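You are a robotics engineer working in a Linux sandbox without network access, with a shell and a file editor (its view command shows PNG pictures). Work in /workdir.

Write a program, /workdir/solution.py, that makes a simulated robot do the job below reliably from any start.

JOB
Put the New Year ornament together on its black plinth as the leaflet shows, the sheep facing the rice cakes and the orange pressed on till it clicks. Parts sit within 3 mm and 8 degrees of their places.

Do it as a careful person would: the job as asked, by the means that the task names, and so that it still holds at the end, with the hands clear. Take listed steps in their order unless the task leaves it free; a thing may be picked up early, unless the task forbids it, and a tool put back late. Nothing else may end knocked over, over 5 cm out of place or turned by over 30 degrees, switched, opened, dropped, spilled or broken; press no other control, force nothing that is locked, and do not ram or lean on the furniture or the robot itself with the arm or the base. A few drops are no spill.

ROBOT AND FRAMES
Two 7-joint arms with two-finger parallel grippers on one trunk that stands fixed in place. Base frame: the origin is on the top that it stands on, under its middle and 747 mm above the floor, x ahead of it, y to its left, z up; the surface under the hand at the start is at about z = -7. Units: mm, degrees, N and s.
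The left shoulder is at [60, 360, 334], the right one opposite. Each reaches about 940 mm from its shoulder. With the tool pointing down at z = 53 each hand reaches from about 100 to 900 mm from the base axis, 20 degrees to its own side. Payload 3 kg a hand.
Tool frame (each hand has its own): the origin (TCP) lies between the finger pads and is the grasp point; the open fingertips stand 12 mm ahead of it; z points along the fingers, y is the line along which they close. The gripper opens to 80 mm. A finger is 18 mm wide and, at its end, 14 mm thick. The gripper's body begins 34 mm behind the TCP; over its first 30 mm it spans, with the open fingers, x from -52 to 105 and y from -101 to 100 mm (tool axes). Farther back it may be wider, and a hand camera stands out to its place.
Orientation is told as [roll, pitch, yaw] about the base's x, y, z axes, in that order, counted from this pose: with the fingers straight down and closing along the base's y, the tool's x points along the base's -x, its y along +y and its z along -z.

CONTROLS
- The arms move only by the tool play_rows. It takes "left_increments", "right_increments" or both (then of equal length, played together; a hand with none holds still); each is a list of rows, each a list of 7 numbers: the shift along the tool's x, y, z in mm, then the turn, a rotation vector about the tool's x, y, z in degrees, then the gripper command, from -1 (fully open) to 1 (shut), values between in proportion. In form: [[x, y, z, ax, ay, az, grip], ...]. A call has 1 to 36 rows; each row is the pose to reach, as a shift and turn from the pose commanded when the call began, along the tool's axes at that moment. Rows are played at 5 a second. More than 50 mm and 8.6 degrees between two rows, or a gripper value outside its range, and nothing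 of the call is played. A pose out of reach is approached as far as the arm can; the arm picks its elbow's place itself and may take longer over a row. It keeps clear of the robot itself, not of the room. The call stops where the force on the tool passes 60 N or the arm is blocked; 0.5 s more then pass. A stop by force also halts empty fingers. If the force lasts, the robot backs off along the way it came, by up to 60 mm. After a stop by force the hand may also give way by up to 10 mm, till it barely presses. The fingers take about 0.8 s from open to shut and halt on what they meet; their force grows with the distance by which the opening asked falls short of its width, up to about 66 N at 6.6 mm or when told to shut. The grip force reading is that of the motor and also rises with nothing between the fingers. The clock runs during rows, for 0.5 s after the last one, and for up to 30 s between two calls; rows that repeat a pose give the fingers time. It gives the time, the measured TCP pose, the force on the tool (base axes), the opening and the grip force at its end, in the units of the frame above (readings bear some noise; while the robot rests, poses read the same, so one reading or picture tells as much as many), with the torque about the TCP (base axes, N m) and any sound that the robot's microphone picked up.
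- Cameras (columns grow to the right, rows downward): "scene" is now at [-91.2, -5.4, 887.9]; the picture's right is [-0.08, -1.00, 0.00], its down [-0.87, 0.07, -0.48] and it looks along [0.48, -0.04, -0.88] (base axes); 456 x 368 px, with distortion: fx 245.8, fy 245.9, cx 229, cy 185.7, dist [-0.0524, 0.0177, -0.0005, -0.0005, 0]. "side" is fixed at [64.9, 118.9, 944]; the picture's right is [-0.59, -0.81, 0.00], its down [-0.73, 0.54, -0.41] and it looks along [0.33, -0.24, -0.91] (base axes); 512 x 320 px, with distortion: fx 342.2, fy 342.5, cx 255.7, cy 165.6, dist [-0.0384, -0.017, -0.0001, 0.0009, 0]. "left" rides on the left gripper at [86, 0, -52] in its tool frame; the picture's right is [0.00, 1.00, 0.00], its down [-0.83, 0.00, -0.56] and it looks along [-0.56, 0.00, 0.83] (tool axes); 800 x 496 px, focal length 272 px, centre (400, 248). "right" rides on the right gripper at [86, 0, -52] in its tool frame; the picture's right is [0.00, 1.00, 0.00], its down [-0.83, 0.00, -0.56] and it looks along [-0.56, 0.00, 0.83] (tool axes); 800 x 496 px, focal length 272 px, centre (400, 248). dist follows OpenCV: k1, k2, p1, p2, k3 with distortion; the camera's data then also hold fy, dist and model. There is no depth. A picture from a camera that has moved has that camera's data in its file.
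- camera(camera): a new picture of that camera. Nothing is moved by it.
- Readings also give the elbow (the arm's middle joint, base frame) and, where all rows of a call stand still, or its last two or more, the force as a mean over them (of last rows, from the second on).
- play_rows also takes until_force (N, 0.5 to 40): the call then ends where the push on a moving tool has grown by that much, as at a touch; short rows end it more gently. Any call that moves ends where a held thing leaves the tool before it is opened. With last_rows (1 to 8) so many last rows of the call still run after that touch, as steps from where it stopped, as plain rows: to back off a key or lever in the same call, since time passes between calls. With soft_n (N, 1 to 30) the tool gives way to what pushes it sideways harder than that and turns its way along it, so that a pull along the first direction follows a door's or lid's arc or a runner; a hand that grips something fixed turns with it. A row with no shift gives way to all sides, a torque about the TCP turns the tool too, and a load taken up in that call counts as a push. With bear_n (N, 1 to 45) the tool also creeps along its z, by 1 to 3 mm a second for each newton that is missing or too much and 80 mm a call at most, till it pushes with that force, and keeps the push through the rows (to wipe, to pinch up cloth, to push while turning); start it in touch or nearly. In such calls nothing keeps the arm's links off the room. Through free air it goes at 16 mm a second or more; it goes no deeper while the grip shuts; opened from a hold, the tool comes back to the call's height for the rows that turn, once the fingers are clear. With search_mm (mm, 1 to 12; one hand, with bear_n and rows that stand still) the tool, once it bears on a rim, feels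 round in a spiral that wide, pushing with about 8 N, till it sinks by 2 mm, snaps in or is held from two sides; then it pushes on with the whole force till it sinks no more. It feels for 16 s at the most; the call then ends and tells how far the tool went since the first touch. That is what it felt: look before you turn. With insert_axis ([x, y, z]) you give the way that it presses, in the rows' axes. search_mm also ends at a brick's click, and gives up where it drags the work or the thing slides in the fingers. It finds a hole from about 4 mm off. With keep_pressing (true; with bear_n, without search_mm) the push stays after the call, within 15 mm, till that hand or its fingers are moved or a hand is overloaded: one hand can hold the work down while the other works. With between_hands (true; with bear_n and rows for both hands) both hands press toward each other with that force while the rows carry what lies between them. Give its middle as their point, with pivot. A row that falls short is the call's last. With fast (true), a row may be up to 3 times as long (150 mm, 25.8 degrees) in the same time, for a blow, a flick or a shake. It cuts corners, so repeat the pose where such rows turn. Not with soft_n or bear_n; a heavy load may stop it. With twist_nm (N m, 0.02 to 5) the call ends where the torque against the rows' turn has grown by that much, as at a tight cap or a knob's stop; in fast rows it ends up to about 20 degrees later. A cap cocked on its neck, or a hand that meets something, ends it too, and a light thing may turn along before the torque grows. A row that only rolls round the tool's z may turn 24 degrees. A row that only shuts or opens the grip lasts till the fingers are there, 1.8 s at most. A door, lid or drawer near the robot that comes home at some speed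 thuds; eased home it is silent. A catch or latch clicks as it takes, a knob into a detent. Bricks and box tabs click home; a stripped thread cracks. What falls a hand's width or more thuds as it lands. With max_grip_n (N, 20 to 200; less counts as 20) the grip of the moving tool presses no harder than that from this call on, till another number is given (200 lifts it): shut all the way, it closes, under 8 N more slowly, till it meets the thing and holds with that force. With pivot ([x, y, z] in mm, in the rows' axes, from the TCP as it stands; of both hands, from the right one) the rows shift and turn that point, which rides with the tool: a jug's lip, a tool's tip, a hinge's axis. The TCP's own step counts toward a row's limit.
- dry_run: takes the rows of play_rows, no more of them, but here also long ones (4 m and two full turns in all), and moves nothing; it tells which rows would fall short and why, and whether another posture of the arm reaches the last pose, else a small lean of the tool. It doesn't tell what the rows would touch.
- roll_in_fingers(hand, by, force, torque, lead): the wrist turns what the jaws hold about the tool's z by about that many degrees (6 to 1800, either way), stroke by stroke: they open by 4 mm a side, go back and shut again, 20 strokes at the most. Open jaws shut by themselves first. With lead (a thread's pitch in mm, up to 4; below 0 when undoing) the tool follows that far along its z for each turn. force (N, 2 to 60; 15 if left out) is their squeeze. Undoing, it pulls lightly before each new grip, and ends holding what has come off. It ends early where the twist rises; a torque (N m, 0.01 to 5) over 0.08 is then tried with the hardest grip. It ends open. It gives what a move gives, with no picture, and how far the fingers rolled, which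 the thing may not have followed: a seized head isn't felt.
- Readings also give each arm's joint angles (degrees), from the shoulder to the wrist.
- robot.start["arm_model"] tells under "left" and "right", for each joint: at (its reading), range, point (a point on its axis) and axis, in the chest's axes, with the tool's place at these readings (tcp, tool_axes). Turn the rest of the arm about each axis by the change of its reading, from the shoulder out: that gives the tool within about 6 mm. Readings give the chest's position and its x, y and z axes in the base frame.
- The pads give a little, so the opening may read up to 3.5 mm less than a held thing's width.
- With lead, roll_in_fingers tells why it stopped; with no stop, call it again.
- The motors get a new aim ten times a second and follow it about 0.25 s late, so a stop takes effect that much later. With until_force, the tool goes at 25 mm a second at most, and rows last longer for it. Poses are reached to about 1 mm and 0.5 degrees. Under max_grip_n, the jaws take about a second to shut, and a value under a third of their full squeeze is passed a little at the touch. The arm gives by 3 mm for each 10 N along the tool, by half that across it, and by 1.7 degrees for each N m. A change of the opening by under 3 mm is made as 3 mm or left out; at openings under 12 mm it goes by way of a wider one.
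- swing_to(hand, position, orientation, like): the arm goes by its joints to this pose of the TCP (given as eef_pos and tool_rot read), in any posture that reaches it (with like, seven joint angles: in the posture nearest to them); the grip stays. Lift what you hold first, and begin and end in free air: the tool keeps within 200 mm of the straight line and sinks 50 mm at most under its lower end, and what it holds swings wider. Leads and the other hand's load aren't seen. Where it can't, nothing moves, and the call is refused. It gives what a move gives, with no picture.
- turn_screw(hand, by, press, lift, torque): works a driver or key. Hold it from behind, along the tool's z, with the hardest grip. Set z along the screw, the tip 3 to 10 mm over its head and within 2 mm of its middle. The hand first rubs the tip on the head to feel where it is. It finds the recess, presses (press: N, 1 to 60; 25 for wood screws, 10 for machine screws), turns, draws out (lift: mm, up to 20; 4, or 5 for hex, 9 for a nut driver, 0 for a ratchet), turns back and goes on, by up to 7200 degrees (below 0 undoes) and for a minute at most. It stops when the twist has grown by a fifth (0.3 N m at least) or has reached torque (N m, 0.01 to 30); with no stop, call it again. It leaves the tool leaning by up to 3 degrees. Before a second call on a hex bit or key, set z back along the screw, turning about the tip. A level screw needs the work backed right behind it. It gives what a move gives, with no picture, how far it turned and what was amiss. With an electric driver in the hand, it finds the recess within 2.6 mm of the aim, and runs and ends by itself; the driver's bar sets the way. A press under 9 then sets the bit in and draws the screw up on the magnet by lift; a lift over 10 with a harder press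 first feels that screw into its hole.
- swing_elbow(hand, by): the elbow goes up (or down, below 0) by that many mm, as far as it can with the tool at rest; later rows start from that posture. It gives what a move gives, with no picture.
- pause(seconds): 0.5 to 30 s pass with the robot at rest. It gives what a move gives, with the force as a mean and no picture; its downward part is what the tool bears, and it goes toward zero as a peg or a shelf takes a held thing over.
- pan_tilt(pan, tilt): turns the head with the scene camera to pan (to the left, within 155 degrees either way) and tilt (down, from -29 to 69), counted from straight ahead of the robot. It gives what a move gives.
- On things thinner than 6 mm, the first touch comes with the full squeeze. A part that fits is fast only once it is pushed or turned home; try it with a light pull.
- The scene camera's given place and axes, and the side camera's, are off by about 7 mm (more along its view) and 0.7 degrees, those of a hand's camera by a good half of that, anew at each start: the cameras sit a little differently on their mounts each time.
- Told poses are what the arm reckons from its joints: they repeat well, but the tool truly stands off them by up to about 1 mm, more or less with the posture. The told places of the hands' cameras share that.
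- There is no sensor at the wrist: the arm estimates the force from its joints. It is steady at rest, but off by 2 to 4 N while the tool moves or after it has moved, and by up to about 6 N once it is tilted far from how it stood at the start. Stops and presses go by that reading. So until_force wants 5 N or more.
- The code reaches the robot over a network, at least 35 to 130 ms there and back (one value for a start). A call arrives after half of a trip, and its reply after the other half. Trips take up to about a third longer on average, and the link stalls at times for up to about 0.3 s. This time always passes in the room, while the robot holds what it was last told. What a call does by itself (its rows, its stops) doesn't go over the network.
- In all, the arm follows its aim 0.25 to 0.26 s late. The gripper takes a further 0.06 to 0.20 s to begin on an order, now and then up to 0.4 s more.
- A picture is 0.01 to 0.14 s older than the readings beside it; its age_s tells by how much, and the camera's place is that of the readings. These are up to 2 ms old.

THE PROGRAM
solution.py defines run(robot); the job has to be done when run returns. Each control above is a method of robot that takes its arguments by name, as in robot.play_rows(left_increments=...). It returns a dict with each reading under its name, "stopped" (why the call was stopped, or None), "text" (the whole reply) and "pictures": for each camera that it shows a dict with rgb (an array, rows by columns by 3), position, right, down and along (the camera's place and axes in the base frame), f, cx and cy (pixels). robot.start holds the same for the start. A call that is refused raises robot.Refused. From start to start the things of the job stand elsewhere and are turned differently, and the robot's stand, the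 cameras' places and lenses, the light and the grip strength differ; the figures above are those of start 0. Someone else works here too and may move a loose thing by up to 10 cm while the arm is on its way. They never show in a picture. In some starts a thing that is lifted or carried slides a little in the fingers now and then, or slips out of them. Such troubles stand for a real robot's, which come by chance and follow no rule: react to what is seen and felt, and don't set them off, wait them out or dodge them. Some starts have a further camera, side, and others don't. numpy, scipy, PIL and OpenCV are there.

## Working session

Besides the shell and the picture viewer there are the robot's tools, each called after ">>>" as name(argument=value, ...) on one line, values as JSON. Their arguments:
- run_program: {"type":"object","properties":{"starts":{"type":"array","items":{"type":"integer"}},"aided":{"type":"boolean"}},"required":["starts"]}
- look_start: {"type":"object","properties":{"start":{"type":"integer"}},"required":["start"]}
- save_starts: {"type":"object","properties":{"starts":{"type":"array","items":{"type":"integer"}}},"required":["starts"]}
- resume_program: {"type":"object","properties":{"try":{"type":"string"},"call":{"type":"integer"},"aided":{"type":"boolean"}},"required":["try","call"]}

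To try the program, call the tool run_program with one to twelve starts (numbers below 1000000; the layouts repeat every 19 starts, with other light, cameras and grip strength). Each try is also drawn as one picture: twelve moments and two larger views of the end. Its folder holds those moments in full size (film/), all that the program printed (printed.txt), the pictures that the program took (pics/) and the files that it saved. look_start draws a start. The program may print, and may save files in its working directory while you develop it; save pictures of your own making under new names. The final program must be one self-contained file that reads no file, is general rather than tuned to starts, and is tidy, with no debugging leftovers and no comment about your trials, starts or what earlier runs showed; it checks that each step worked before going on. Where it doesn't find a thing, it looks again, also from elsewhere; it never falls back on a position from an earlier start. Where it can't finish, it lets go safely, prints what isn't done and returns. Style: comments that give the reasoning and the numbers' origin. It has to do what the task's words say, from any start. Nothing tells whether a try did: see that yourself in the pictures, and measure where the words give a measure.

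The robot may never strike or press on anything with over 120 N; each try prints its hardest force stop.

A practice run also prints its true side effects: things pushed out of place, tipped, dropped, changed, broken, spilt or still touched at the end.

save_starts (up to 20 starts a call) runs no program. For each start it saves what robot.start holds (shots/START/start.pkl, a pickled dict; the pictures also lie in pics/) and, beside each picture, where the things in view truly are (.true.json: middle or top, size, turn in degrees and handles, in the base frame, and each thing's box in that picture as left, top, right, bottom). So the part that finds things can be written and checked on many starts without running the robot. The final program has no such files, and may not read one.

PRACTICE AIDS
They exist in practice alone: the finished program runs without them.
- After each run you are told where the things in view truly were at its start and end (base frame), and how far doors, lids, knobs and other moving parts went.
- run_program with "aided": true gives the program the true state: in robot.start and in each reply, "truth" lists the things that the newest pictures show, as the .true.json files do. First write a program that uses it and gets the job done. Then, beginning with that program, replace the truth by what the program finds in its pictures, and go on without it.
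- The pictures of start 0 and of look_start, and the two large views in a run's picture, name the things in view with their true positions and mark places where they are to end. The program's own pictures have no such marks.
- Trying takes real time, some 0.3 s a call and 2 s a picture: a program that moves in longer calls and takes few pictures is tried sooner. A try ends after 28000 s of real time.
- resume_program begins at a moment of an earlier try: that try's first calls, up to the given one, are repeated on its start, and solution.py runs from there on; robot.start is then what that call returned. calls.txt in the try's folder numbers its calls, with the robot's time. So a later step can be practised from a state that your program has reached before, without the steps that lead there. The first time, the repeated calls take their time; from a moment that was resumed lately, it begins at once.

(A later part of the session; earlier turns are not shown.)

```bash
cd /workdir && ls && ls dev src src_v6 && diff -ru src_v6 src; cat dev/build.sh
```

```text
__pycache__
dev
pics
runs
shots
solution.py
src
src_v1
src_v2
src_v3
src_v4
src_v5
src_v6
start0
trace.txt
v
views
dev:
boot.py
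build.sh
cal.pkl
caltest.py
collect.py
crop.py
crops.py
data.py
ed.py
endscore.py
fit_bamboodecoration.pkl
fit_claysheep.pkl
fit_goldscreen.pkl
fit_greetingsign.pkl
fit_largecake.pkl
fit_riceboard.pkl
fit_smallcake.pkl
fit_woodenorange.pkl
g1.py
g2.py
heldtest.py
k1.py
layouts.pkl
lean.py
lib.py
lib0.py
m_parts.py
m_plinth.py
marks
marks.py
mc.py
mkresume.py
mont.py
picktest.py
plan_all.py
rect.py
score.py
sets.py
show.py
sitstest.py
slides.py
solution_023.py
stats.py
surveytest.py
tiplib.py
tipscatter.py
top.py
tr.sh
trace.py
truthlog.py
why.py
whymc.py
whypick.py
x_dry.py

src:
00_head.py
10_geometry.py
20_kit.py
30_arm.py
40_vision.py
45_scene.py
50_plan.py
60_job.py

src_v6:
10_geometry.py
20_kit.py
30_arm.py
40_vision.py
45_scene.py
50_plan.py
60_job.py
Only in src: 00_head.py
diff -ru src_v6/20_kit.py src/20_kit.py
--- src_v6/20_kit.py	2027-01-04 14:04:04.633683844 +0000
+++ src/20_kit.py	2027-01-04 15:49:40.655081206 +0000
@@ -87,7 +87,7 @@
 # Where a part may be pinched: a point between the pads, the yaws of the hand (0 closes from front to back),
 # and a cost for a hold that is less sure. The pads always meet a part squarely, or they would squeeze it out.
 PINCHES = {'screen': [((0, 0, 88), (0, 180), 0), ((0, 0, 98), (0, 180), 0.6)],
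-           'sign': [((0, 0, 53), (0, 180), 0), ((0, 0, 53), (90, 270), 0.5)],
+           'sign': [((0, 0, 53), (0, 180), 0), ((0, 0, 53), (90, 270), 0.5), ((0, 0, 33), (90, 270), 1.5)],
            # Its three canes lie still between the pads only with two against one; else they may roll.
            'bamboo': [((0, 0, 52), (60, 120, 240, 300), 0), ((0, 0, 52), (0, 180), 1), ((0, 0, 52), range(30, 360, 60), 1.3),
                       ((0, 0, 24), range(0, 360, 15), 0.1)],
diff -ru src_v6/30_arm.py src/30_arm.py
--- src_v6/30_arm.py	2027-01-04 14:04:04.633658514 +0000
+++ src/30_arm.py	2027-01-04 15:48:30.370105645 +0000
@@ -253,6 +253,12 @@
         self.opening = min(opening, OPEN)
         self.play([self.pose] * 2)
 
+    def pinch(self):
+        """Shut the jaws, softly till they meet the part; at full speed they would knock it against what it stands on."""
+        self.opening = 0
+        for force in 20, 200:  # the least that can be asked, and no limit
+            self.play([self.pose] * 2, max_grip_n=force)
+
     def look(self):
         return View(self.robot.camera(camera=self.side)['pictures'][self.side], self)
 
diff -ru src_v6/45_scene.py src/45_scene.py
--- src_v6/45_scene.py	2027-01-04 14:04:04.633696604 +0000
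+++ src/45_scene.py	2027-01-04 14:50:18.238810110 +0000
@@ -5,9 +5,9 @@
 WHOLE_TABLE = (370, 0), (290, 640)  # middle and half size of the part of the table that the arms work on
 
 
-def turned(name, pose):
+def turned(name, pose, step=15):
     """The poses that look like this one."""
-    return np.array([pose @ spin(a) for a in (range(0, 360, 15) if name in ROUND else [0])])
+    return np.array([pose @ spin(a) for a in (range(0, 360, step) if name in ROUND else [0])])
 
 
 def likelihood(found):
diff -ru src_v6/50_plan.py src/50_plan.py
--- src_v6/50_plan.py	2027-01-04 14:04:04.633727284 +0000
+++ src/50_plan.py	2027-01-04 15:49:40.656850178 +0000
@@ -15,9 +15,11 @@
 def grips(name, shape, scale):
     """The ways to hold a part: both pads meet it well, and the hand's body stays off it. The pads are soft,
     so a part that they meet far from their middles tips over between them, and a small slide loses it."""
-    found = []
+    found, backs, most_off = [], (0, 3, 5, 7, 9, 11), 7.5
+    if name == 'sign':  # if it lies flat, only the pads' corners get at it; it is light enough for that
+        backs, most_off = backs + (13, 15.5, 19), 11
     for point, yaws, cost in PINCHES[name]:
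-        for yaw, lean, back in itertools.product(yaws, range(-135, 136, 15), (0, 3, 5, 7, 9, 11)):
+        for yaw, lean, back in itertools.product(yaws, range(-135, 136, 15), backs):
             pose = backed(tool_pose(np.multiply(point, scale), yaw) @ frame(turn=(0, lean, 0)), back)
             points = carry(inv(pose), shape.cloud)
             x, y, z = points.T
@@ -26,7 +28,7 @@
                 ends = padded[:, 1].min(), padded[:, 1].max()
                 off = max(norm(padded[np.abs(padded[:, 1] - end) < 0.6].mean(0)[::2] - (0, 2.5)) for end in ends)
                 pose = pose @ frame((0, sum(ends) / 2, 0))
-                if off < 7.5 and HAND.distance(carry(inv(pose), shape.cloud[z < -25])).min(initial=99) > 3:
+                if off < most_off and HAND.distance(carry(inv(pose), shape.cloud[z < -25])).min(initial=99) > 3:
                     found.append(Grip(pose, np.ptp(ends), cost + 0.025 * off ** 2 + 0.03 * back))
     return found
 
@@ -146,7 +148,7 @@
         off its square and turn it as they shut; that hold is good enough for moving it aside."""
         ways = grips(part.name, part.shape, self.scene.scale) if goals else []
         placings = functools.lru_cache(None)(lambda arm, k: self.placings(arm, part, ways[k], goals, depth))
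-        queue, count, poses = [], itertools.count(), [(0, pose) for pose in turned(part.name, part.pose)]
+        queue, count, poses = [], itertools.count(), [(0, pose) for pose in turned(part.name, part.pose, 6)]
         if askew and part.name == 'sheep':
             poses += [(abs(a), frame(part.middle) @ spin(a) @ frame(-part.middle) @ part.pose) for a in (-30, -15, 15, 30)]
         for (k, grip), arm in itertools.product(enumerate(ways), arms):
diff -ru src_v6/60_job.py src/60_job.py
--- src_v6/60_job.py	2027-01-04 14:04:04.633743194 +0000
+++ src/60_job.py	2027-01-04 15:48:30.372083426 +0000
@@ -199,6 +199,8 @@
         slides.append((0.1, fitted(np.arange(3, np.clip(room, 4, 36), 4), straight, loose, 6)))
         if part.name in ('bamboo', 'orange') or room < 12:  # the pads don't square these
             slides.append((CLEARLY, fitted([0], [(tilt, 0, 0) for tilt in (-4, 4, -11, 11)], (0.8, 0.7, 0.7, 3, 1, 1.5), 5)))
+        if part.name == 'sheep':  # it is held by its round back, and nods as it creeps down
+            slides.append((CLEARLY, fitted([2.5], [(0, -3, 0), (0, 3, 0)], (1.2, 0.7, 1.5, 1, 3, 1.5), 6)))
         if part.name == 'screen' and felt:  # it is seen edge on, so a fit hardly moves it lengthwise
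             slides.append((CLEARLY, fitted((-4.5, -3, -1.5, 1.5, 3, 4.5), straight, snug, 5, (1, 0, 0))))
         if score < SURE:
@@ -292,7 +294,7 @@
             tool = seen.pose @ inv(part.pose) @ pick.tool
             arm.move(backed(tool, way), 20)
         if arm.feel(tool, step=3) < 3:
-            arm.grip(0)
+            arm.pinch()
         if arm.opening or not grip.width - 5 < arm.gap < pick.opening - SPARE + 2:  # the pads give by up to 3.5 mm
             self.let_go(arm)
             raise Trouble(f'the fingers did not get round the {part.name}')
@@ -411,7 +413,7 @@
         arm.grip(34)
         if arm.feel(tool, step=3) < 3:
             arm.place(tool)
-            arm.grip(0)
+            arm.pinch()
         self.let_go(arm)
         self.verify(step, [arm.look()])
 
#!/bin/sh
cd /workdir; cat src/*.py $@ > solution.py; python3 -m py_compile solution.py
```

```bash
cd /workdir; cat /tmp/a.py
```

```text
import sys; sys.argv=sys.argv[:1]
exec(open('/workdir/dev/mc.py').read())
for seed in range(16):
    rng=np.random.default_rng(seed); S=rng.choice(sorted(L)); sc=scene_of(L[S]); t0=time.time()
    for step in STEPS[:6]:
        sc.loose.remove([t for t in sc.loose if t.name==step.name][0]); sc.placed[step]=Thing(step.name,sc.shapes[step.name],sc.seat(step))
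    s=[t for t in sc.loose if t.name=='sign'][0]; sc.loose.remove(s)
    while True:
        p=sc.new('sign',(90,0,0)); p=sc.grounded(p.at(frame((*s.pose[:2,3]+rng.normal(0,30,2),0))@spin(rng.uniform(0,360))@p.pose))
        if free(sc,p,sc.others()) and p.bottom<sc.table+8: break
    sc.loose.append(p); pk=next(Planner(sc,p).picks(arms,p,sc.goals(STEPS[6]),12),None)
    print(seed,S,p.middle.round(),round(heading(p.pose)),pk and (pk.arm.side,unfold(pk.grip.pose).round(),round(pk.grip.cost,1)),pk or solve(sc,STEPS[6]) if not pk else '',round(time.time()-t0),flush=True)
```

```bash
cd /workdir && wc src/* && cat src/50_plan.py
```

```text
     8    114    580 src/00_head.py
   181   1048   7994 src/10_geometry.py
    95    993   6427 src/20_kit.py
   286   2001  15448 src/30_arm.py
   339   2619  20471 src/40_vision.py
   179   1330  10296 src/45_scene.py
   238   2022  15236 src/50_plan.py
   561   3760  30539 src/60_job.py
  1887  13887 106991 total


# ---------------------------------------------------------------- planning

HOVER = 70.0  # the hand looks at a part from this far back, and leaves it by as much
MOST_LEAN = 65.0

Grip = collections.namedtuple('Grip', 'pose width cost')  # pose: the tool in the part's frame
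# A way to fetch a part: the posture to begin in, where the tool grips and how wide the jaws come there,
# the legs to over the part, and the rest of the way.
Pick = collections.namedtuple('Pick', 'arm joints grip tool opening legs rest')


@functools.lru_cache(None)
def grips(name, shape, scale):
    """The ways to hold a part: both pads meet it well, and the hand's body stays off it. The pads are soft,
    so a part that they meet far from their middles tips over between them, and a small slide loses it."""
    found, backs, most_off = [], (0, 3, 5, 7, 9, 11), 7.5
    if name == 'sign':  # if it lies flat, only the pads' corners get at it; it is light enough for that
        backs, most_off = backs + (13, 15.5, 19), 11
    for point, yaws, cost in PINCHES[name]:
        for yaw, lean, back in itertools.product(yaws, range(-135, 136, 15), backs):
            pose = backed(tool_pose(np.multiply(point, scale), yaw) @ frame(turn=(0, lean, 0)), back)
            points = carry(inv(pose), shape.cloud)
            x, y, z = points.T
            passed, padded = y[(np.abs(x) < 10) & (z < 13)], points[(np.abs(x) < 9) & (-7 < z) & (z < 12)]
            if len(padded) and np.ptp(passed) - np.ptp(padded[:, 1]) < 0.8:
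                ends = padded[:, 1].min(), padded[:, 1].max()
                off = max(norm(padded[np.abs(padded[:, 1] - end) < 0.6].mean(0)[::2] - (0, 2.5)) for end in ends)
                pose = pose @ frame((0, sum(ends) / 2, 0))
                if off < most_off and HAND.distance(carry(inv(pose), shape.cloud[z < -25])).min(initial=99) > 3:
                    found.append(Grip(pose, np.ptp(ends), cost + 0.025 * off ** 2 + 0.03 * back))
    return found


def lean_cost(tool):
    lean = np.degrees(np.arccos(max(-1, min(1, -tool[2, 2]))))
    return (lean / 40) ** 2 if lean < MOST_LEAN else np.inf


def stretch_cost(arm, tool):
    """An arm works best with its wrist some 480 mm from its shoulder. It hardly folds to under 290, and on its way
    down the wrist passes the shoulder's height."""
    wrist = tool[:3, 3] - 210 * tool[:3, 2] - arm.shoulder
    return ((norm(wrist) - 480) / 350) ** 2 + max(0, 310 - norm((*wrist[:2], max(wrist[2], 0)))) / 15


class Planner:
    """Finds grips and ways that keep clear of the scene as it is now, leaving out the part in question."""

    def __init__(self, scene, part=None, leeway=0.0):
        self.scene, self.things = scene, scene.others(part)
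        self.leeway = leeway  # a plan that is under way may cut its margins by this much
        easel = [Thing('easel', scene.shapes['easel'], scene.leaflet.pose)] if scene.leaflet else []
        # The screen has play in its slot, and may lean either way.
        leaning = [t.at(t.pose @ frame(turn=(lean, 0, 0))) for t in self.things if t.name == 'screen' for lean in (-3, 3)]
        self.room = Room(scene.table, [carry(t.pose, t.shape.cloud) for t in self.things + easel + leaning])
        self.top = max((carry(t.pose, t.shape.corners)[:, 2].max() - scene.table for t in self.things), default=0)

    def stance_cost(self, tool, gap, part, depth=0.0):
        """How bad it is to stand there round a part, to get away along the fingers or straight up out of a
        socket that deep, and to see the part or the socket's rim from there."""
        floor, body, fingers = part.bottom, np.inf, np.inf
        if fingertips(tool, gap) < floor + 1 - self.leeway:
            return np.inf
        for pose in [backed(tool, way) for way in (0, 12, 35, HOVER)] + [raised(tool, (depth + 30) * k) for k in (0.3, 0.6, 1)]:
            body, fingers = np.minimum((body, fingers), self.room.hand_clearance(pose, gap, floor))
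            if body < 2 - self.leeway or fingers < 1.2 - self.leeway:
                return np.inf
        eye, target = carry(raised(tool, 15), CAMERA), part.pose[:3, 3] + depth * UP if depth else part.middle
        hidden = any(thing.cast(eye, (target - eye)[None])[0][0] < 0.8 for thing in self.things)
        return (max(0, 15 - body) / 9) ** 2 + (max(0, 7 - fingers) / 4) ** 2 + hidden

    def clear(self, poses, gap, held, margin):
        for pose in poses:
            if min(self.room.hand_clearance(pose, gap)) < margin - self.leeway:
                return False
            if held and self.room.part_clearance(pose @ held.pose, held.shape) < min(margin, 15) - self.leeway:
                return False
        return True

    def reach(self, arm, joints, poses):
        """The joints at the end of a path, if the arm can follow it with its links clear."""
        track = arm.model.follow(joints, poses, 4 - 2 * self.leeway)
        if track is not None and all(self.room.arm_clearance(arm, q, pose) > 5 - 3 * self.leeway
                                     for q, pose in zip(track[::-2], poses[::-2])):
            return track[-1] if track else joints

    def route(self, arm, joints, start, goal, gap, held=None, lowest=0):
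        """Up, across and down again: the three legs and the joints at their end, or None. Things may have been
        moved, so it crosses over the tallest of them. It may bow forward, as the arm can't fold tightly
        enough to pass close by its shoulder."""
        hang = max(12, goal[2, 3] - carry(goal @ held.pose, held.shape.corners)[:, 2].min()) if held else 12
        level = max(min(start[2, 3], goal[2, 3]), self.scene.table + max(lowest, self.top + hang + 12))
        for extra, bow in itertools.product((0, 360, -360), (0, 70, 140)):
            if abs(wrap(unfold(goal)[3] - unfold(start)[3]) + extra) > 320 or bow > norm(goal[:2, 3] - start[:2, 3]) / 2:
                continue
            for height in np.arange(level, max(level, 400) + 1, 35):
                a, b = (raised(pose, max(0, height - pose[2, 3])) for pose in (start, goal))
                across = line(a, b, extra, 20, bow)
                ends = across[:2] + across[-2:] + line(b, goal, step=20)
                if self.clear(across[2:-2], gap, held, 22 - 4 * self.leeway) and self.clear(ends, gap, held, 2):
                    legs = [line(start, a), line(a, b, extra, bow=bow), line(b, goal)]
                    legs = [[] if np.allclose(leg[-1], begin) else leg for leg, begin in zip(legs, (start, a, b))]
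                    end = self.reach(arm, joints, sum(legs, []))
                    if end is not None:
                        return legs, end
                    break

    def postures(self, arm, tool):
        """Postures high over the table from which the arm may come down to that pose."""
        x, y, _ = backed(tool, 150)[:3, 3] - arm.shoulder
        bearing = np.clip(np.degrees(np.arctan2(y, x)), -75, 75)
        for elbow, turns in itertools.product((0, 30, -30), (0, 360, -360)):
            joints = arm.posture(bearing, unfold(tool)[3] + turns, elbow)
            roll = np.clip(joints[6], *arm.model.limits[:, 6] + (10, -10))
            if abs(roll - joints[6]) < 40:  # the other joints can make up for that much
                yield np.r_[joints[:6], roll]

    def placings(self, arm, part, grip, goals, depth):
        """The best few goals to which that arm can take a part in that grip, with their costs, best first."""
        def rated():
            rough = [(cost + lean_cost(goal @ grip.pose) + stretch_cost(arm, goal @ grip.pose), goal) for cost, goal in goals]
            for cost, goal in sorted((option for option in rough if option[0] < np.inf), key=lambda option: option[0]):
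                cost += self.stance_cost(goal @ grip.pose, grip.width + RELEASE, part.at(goal), depth)
                if cost < np.inf:
                    yield cost, goal

        return sorted(itertools.islice(rated(), 16), key=lambda option: option[0])

    def carries(self, arm, joints, start, part, grip, options, depth):
        """Ways to get the part from start to those goals, best first: each goal, the legs to over it, and the
        legs down to it and away."""
        def effort(option):
            return option[0] + abs(wrap(unfold(option[1] @ grip.pose)[3] - unfold(start)[3])) / 400

        for _, goal in sorted(options, key=effort)[:8]:
            tool = goal @ grip.pose
            over = raised(tool, depth + 25)
            way = self.route(arm, joints, start, over, grip.width, part.at(inv(grip.pose)))
            rest = [line(over, tool), line(tool, backed(tool, HOVER))]
            if way and self.reach(arm, way[1], sum(rest, [])) is not None:
                yield goal, way[0], rest

    def picks(self, arms, part, goals, depth, shunned=(), patience=200, askew=False):
        """Arms, postures and grips that take the part to one of the goals, best first. Candidates are rated by their
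        leans at first, and fully only when they come to the top. With askew, the jaws may also come at the sheep
        off its square and turn it as they shut; that hold is good enough for moving it aside."""
        ways = grips(part.name, part.shape, self.scene.scale) if goals else []
        placings = functools.lru_cache(None)(lambda arm, k: self.placings(arm, part, ways[k], goals, depth))
        queue, count, poses = [], itertools.count(), [(0, pose) for pose in turned(part.name, part.pose, 6)]
        if askew and part.name == 'sheep':
            poses += [(abs(a), frame(part.middle) @ spin(a) @ frame(-part.middle) @ part.pose) for a in (-30, -15, 15, 30)]
        for (k, grip), arm in itertools.product(enumerate(ways), arms):
            tools = [(twist, pose @ grip.pose) for twist, pose in poses if not twist or grip.width < 30]
            tools = [(twist, tool) for twist, tool in tools if lean_cost(tool) < np.inf]
            least = tools and min(cost + lean_cost(goal @ grip.pose) + stretch_cost(arm, goal @ grip.pose) for cost, goal in goals)
            queue += [(grip.cost + twist / 6 + least + lean_cost(tool) + stretch_cost(arm, tool), next(count), least, 0,
                       (arm, k, tool, min(grip.width + twist / 3 + SPARE, OPEN))) for twist, tool in tools if least < np.inf]
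        heapq.heapify(queue)
        failed = list(shunned) * 2
        while queue and len(failed) < 2 * len(shunned) + patience:
            cost, _, assumed, counted, candidate = heapq.heappop(queue)
            arm, k, tool, opening = candidate
            # What is like a failed try comes later.
            cost += sum(other is arm and np.trace(pose[:3, :3].T @ tool[:3, :3]) > 2.5 for other, pose in failed[counted:])
            if assumed is not None:
                cost += self.stance_cost(tool, opening, part)
                cost += placings(arm, k)[0][0] - assumed if cost < np.inf and placings(arm, k) else np.inf
            if cost == np.inf:
                continue
            if queue and cost > queue[0][0]:
                heapq.heappush(queue, (cost, next(count), None, len(failed), candidate))
                continue
            failed.append((arm, tool))
            hover, lifted = backed(tool, HOVER), self.scene.lifted(tool, part)
            down_and_up = [line(hover, tool), line(tool, lifted)]
            for joints in self.postures(arm, tool):
                way = self.route(arm, joints, arm.model.forward(joints)[0], hover, opening)
                end = self.reach(arm, way[1], sum(down_and_up, [])) if way else None
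                onward = end is not None and next(self.carries(arm, end, lifted, part, ways[k], placings(arm, k), depth), None)
                if onward:
                    yield Pick(arm, joints, ways[k], tool, opening, way[0], down_and_up + onward[1] + onward[2])
                    break

    def spots(self, part):
        """The most open places to set a part down, with their costs: flat ones on the trays, and on the table
        between the job's own things, where nothing foreign lies."""
        scene, reach = self.scene, 0.8 * part.shape.radius + 8
        known = [carry(t.pose, t.shape.corners)[:, :2] for t in self.things]
        hull = ConvexHull(np.vstack(known + [carry(scene.leaflet.pose, [(-150, -98, 0), (150, -98, 0)])[:, :2]])).equations
        spots = np.mgrid[200:620:12, -500:500:12].reshape(2, -1).T
        heights = self.room.points[:, 2] - scene.table
        rims, standing = (cKDTree(self.room.points[heights > least, :2]).query(spots)[0] for least in (FLOOR + 2, 26))
        costs = (np.maximum(130 - standing, 0) / 80) ** 2 + (norm(spots - (420, 0), axis=1) / 450) ** 2
        costs[(rims < reach) | ((spots @ hull[:, :2].T + hull[:, 2]).max(1) > -reach)] = np.inf
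        for _ in range(6):
            if costs.min() < np.inf:
                yield costs.min(), spots[costs.argmin()]
                costs[norm(spots - spots[costs.argmin()], axis=1) < 70] = np.inf

    def stations(self, part, turns):
        """Goals for setting a part down for a while, in any of these attitudes."""
        return [(cost, self.scene.grounded(part.at(frame((*(spot - part.at(turn).middle[:2]), 0)) @ turn)).pose)
                for cost, spot in self.spots(part) for turn in turns]

    def waypoints(self, part, seat):
        """Lists of goals that bring a part nearer to how it is to stand at its seat, the most helpful first."""
        scene, yaws = self.scene, [spin(heading(seat) + a) for a in range(0, 360, 60)]
        now = part.pose.copy()
        now[:3, 3] = 0
        if part.name in RACKS:  # these can't stand by themselves
            yield [(0, scene.racked(tray).pose @ spin(a)) for tray in scene.trays if tray.name == part.name + ' tray' for a in (0, 180)]
        else:
            for rest in (frame(turn=turn) for turn in RESTS[part.name]):
                if rest[2, 2] > min(now[2, 2] + 0.2, 0.99):
                    yield self.stations(part, [yaw @ rest for yaw in yaws])
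        if now[2, 2] < 0.9:
            yield self.stations(part, [yaw @ now for yaw in yaws])

    def detours(self, arms, part, step):
        """For a part that no grip takes straight to its seat: what to move first, and to which goals. Best
        are those from which the seat can be reached. If the part is boxed in, a neighbour has to go."""
        scene, doubtful = self.scene, []

        def onward(goal):
            return any(self.picks(arms, part.at(goal), scene.goals(step), step.depth * scene.scale, patience=4))

        for goals in self.waypoints(part, scene.seat(step)):
            goals = [(cost, goal) for cost, goal in goals if max(apart(goal, part.pose)) > 30]
            if any(self.picks(arms, part, goals, RACK_DEPTH, patience=100, askew=True)):
                yield part, [(cost, goal) for cost, goal in goals if onward(goal)]
                doubtful.append((part, goals))
        yield from doubtful
        for other in sorted(scene.loose, key=lambda other: norm(other.middle - part.middle))[1:4]:
            if norm(other.middle - part.middle) < 150:
                yield other, [(cost, goal) for cost, goal in next(Planner(scene, other).waypoints(other, other.pose))
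                              if norm(other.at(goal).middle - part.middle) > 150]
```

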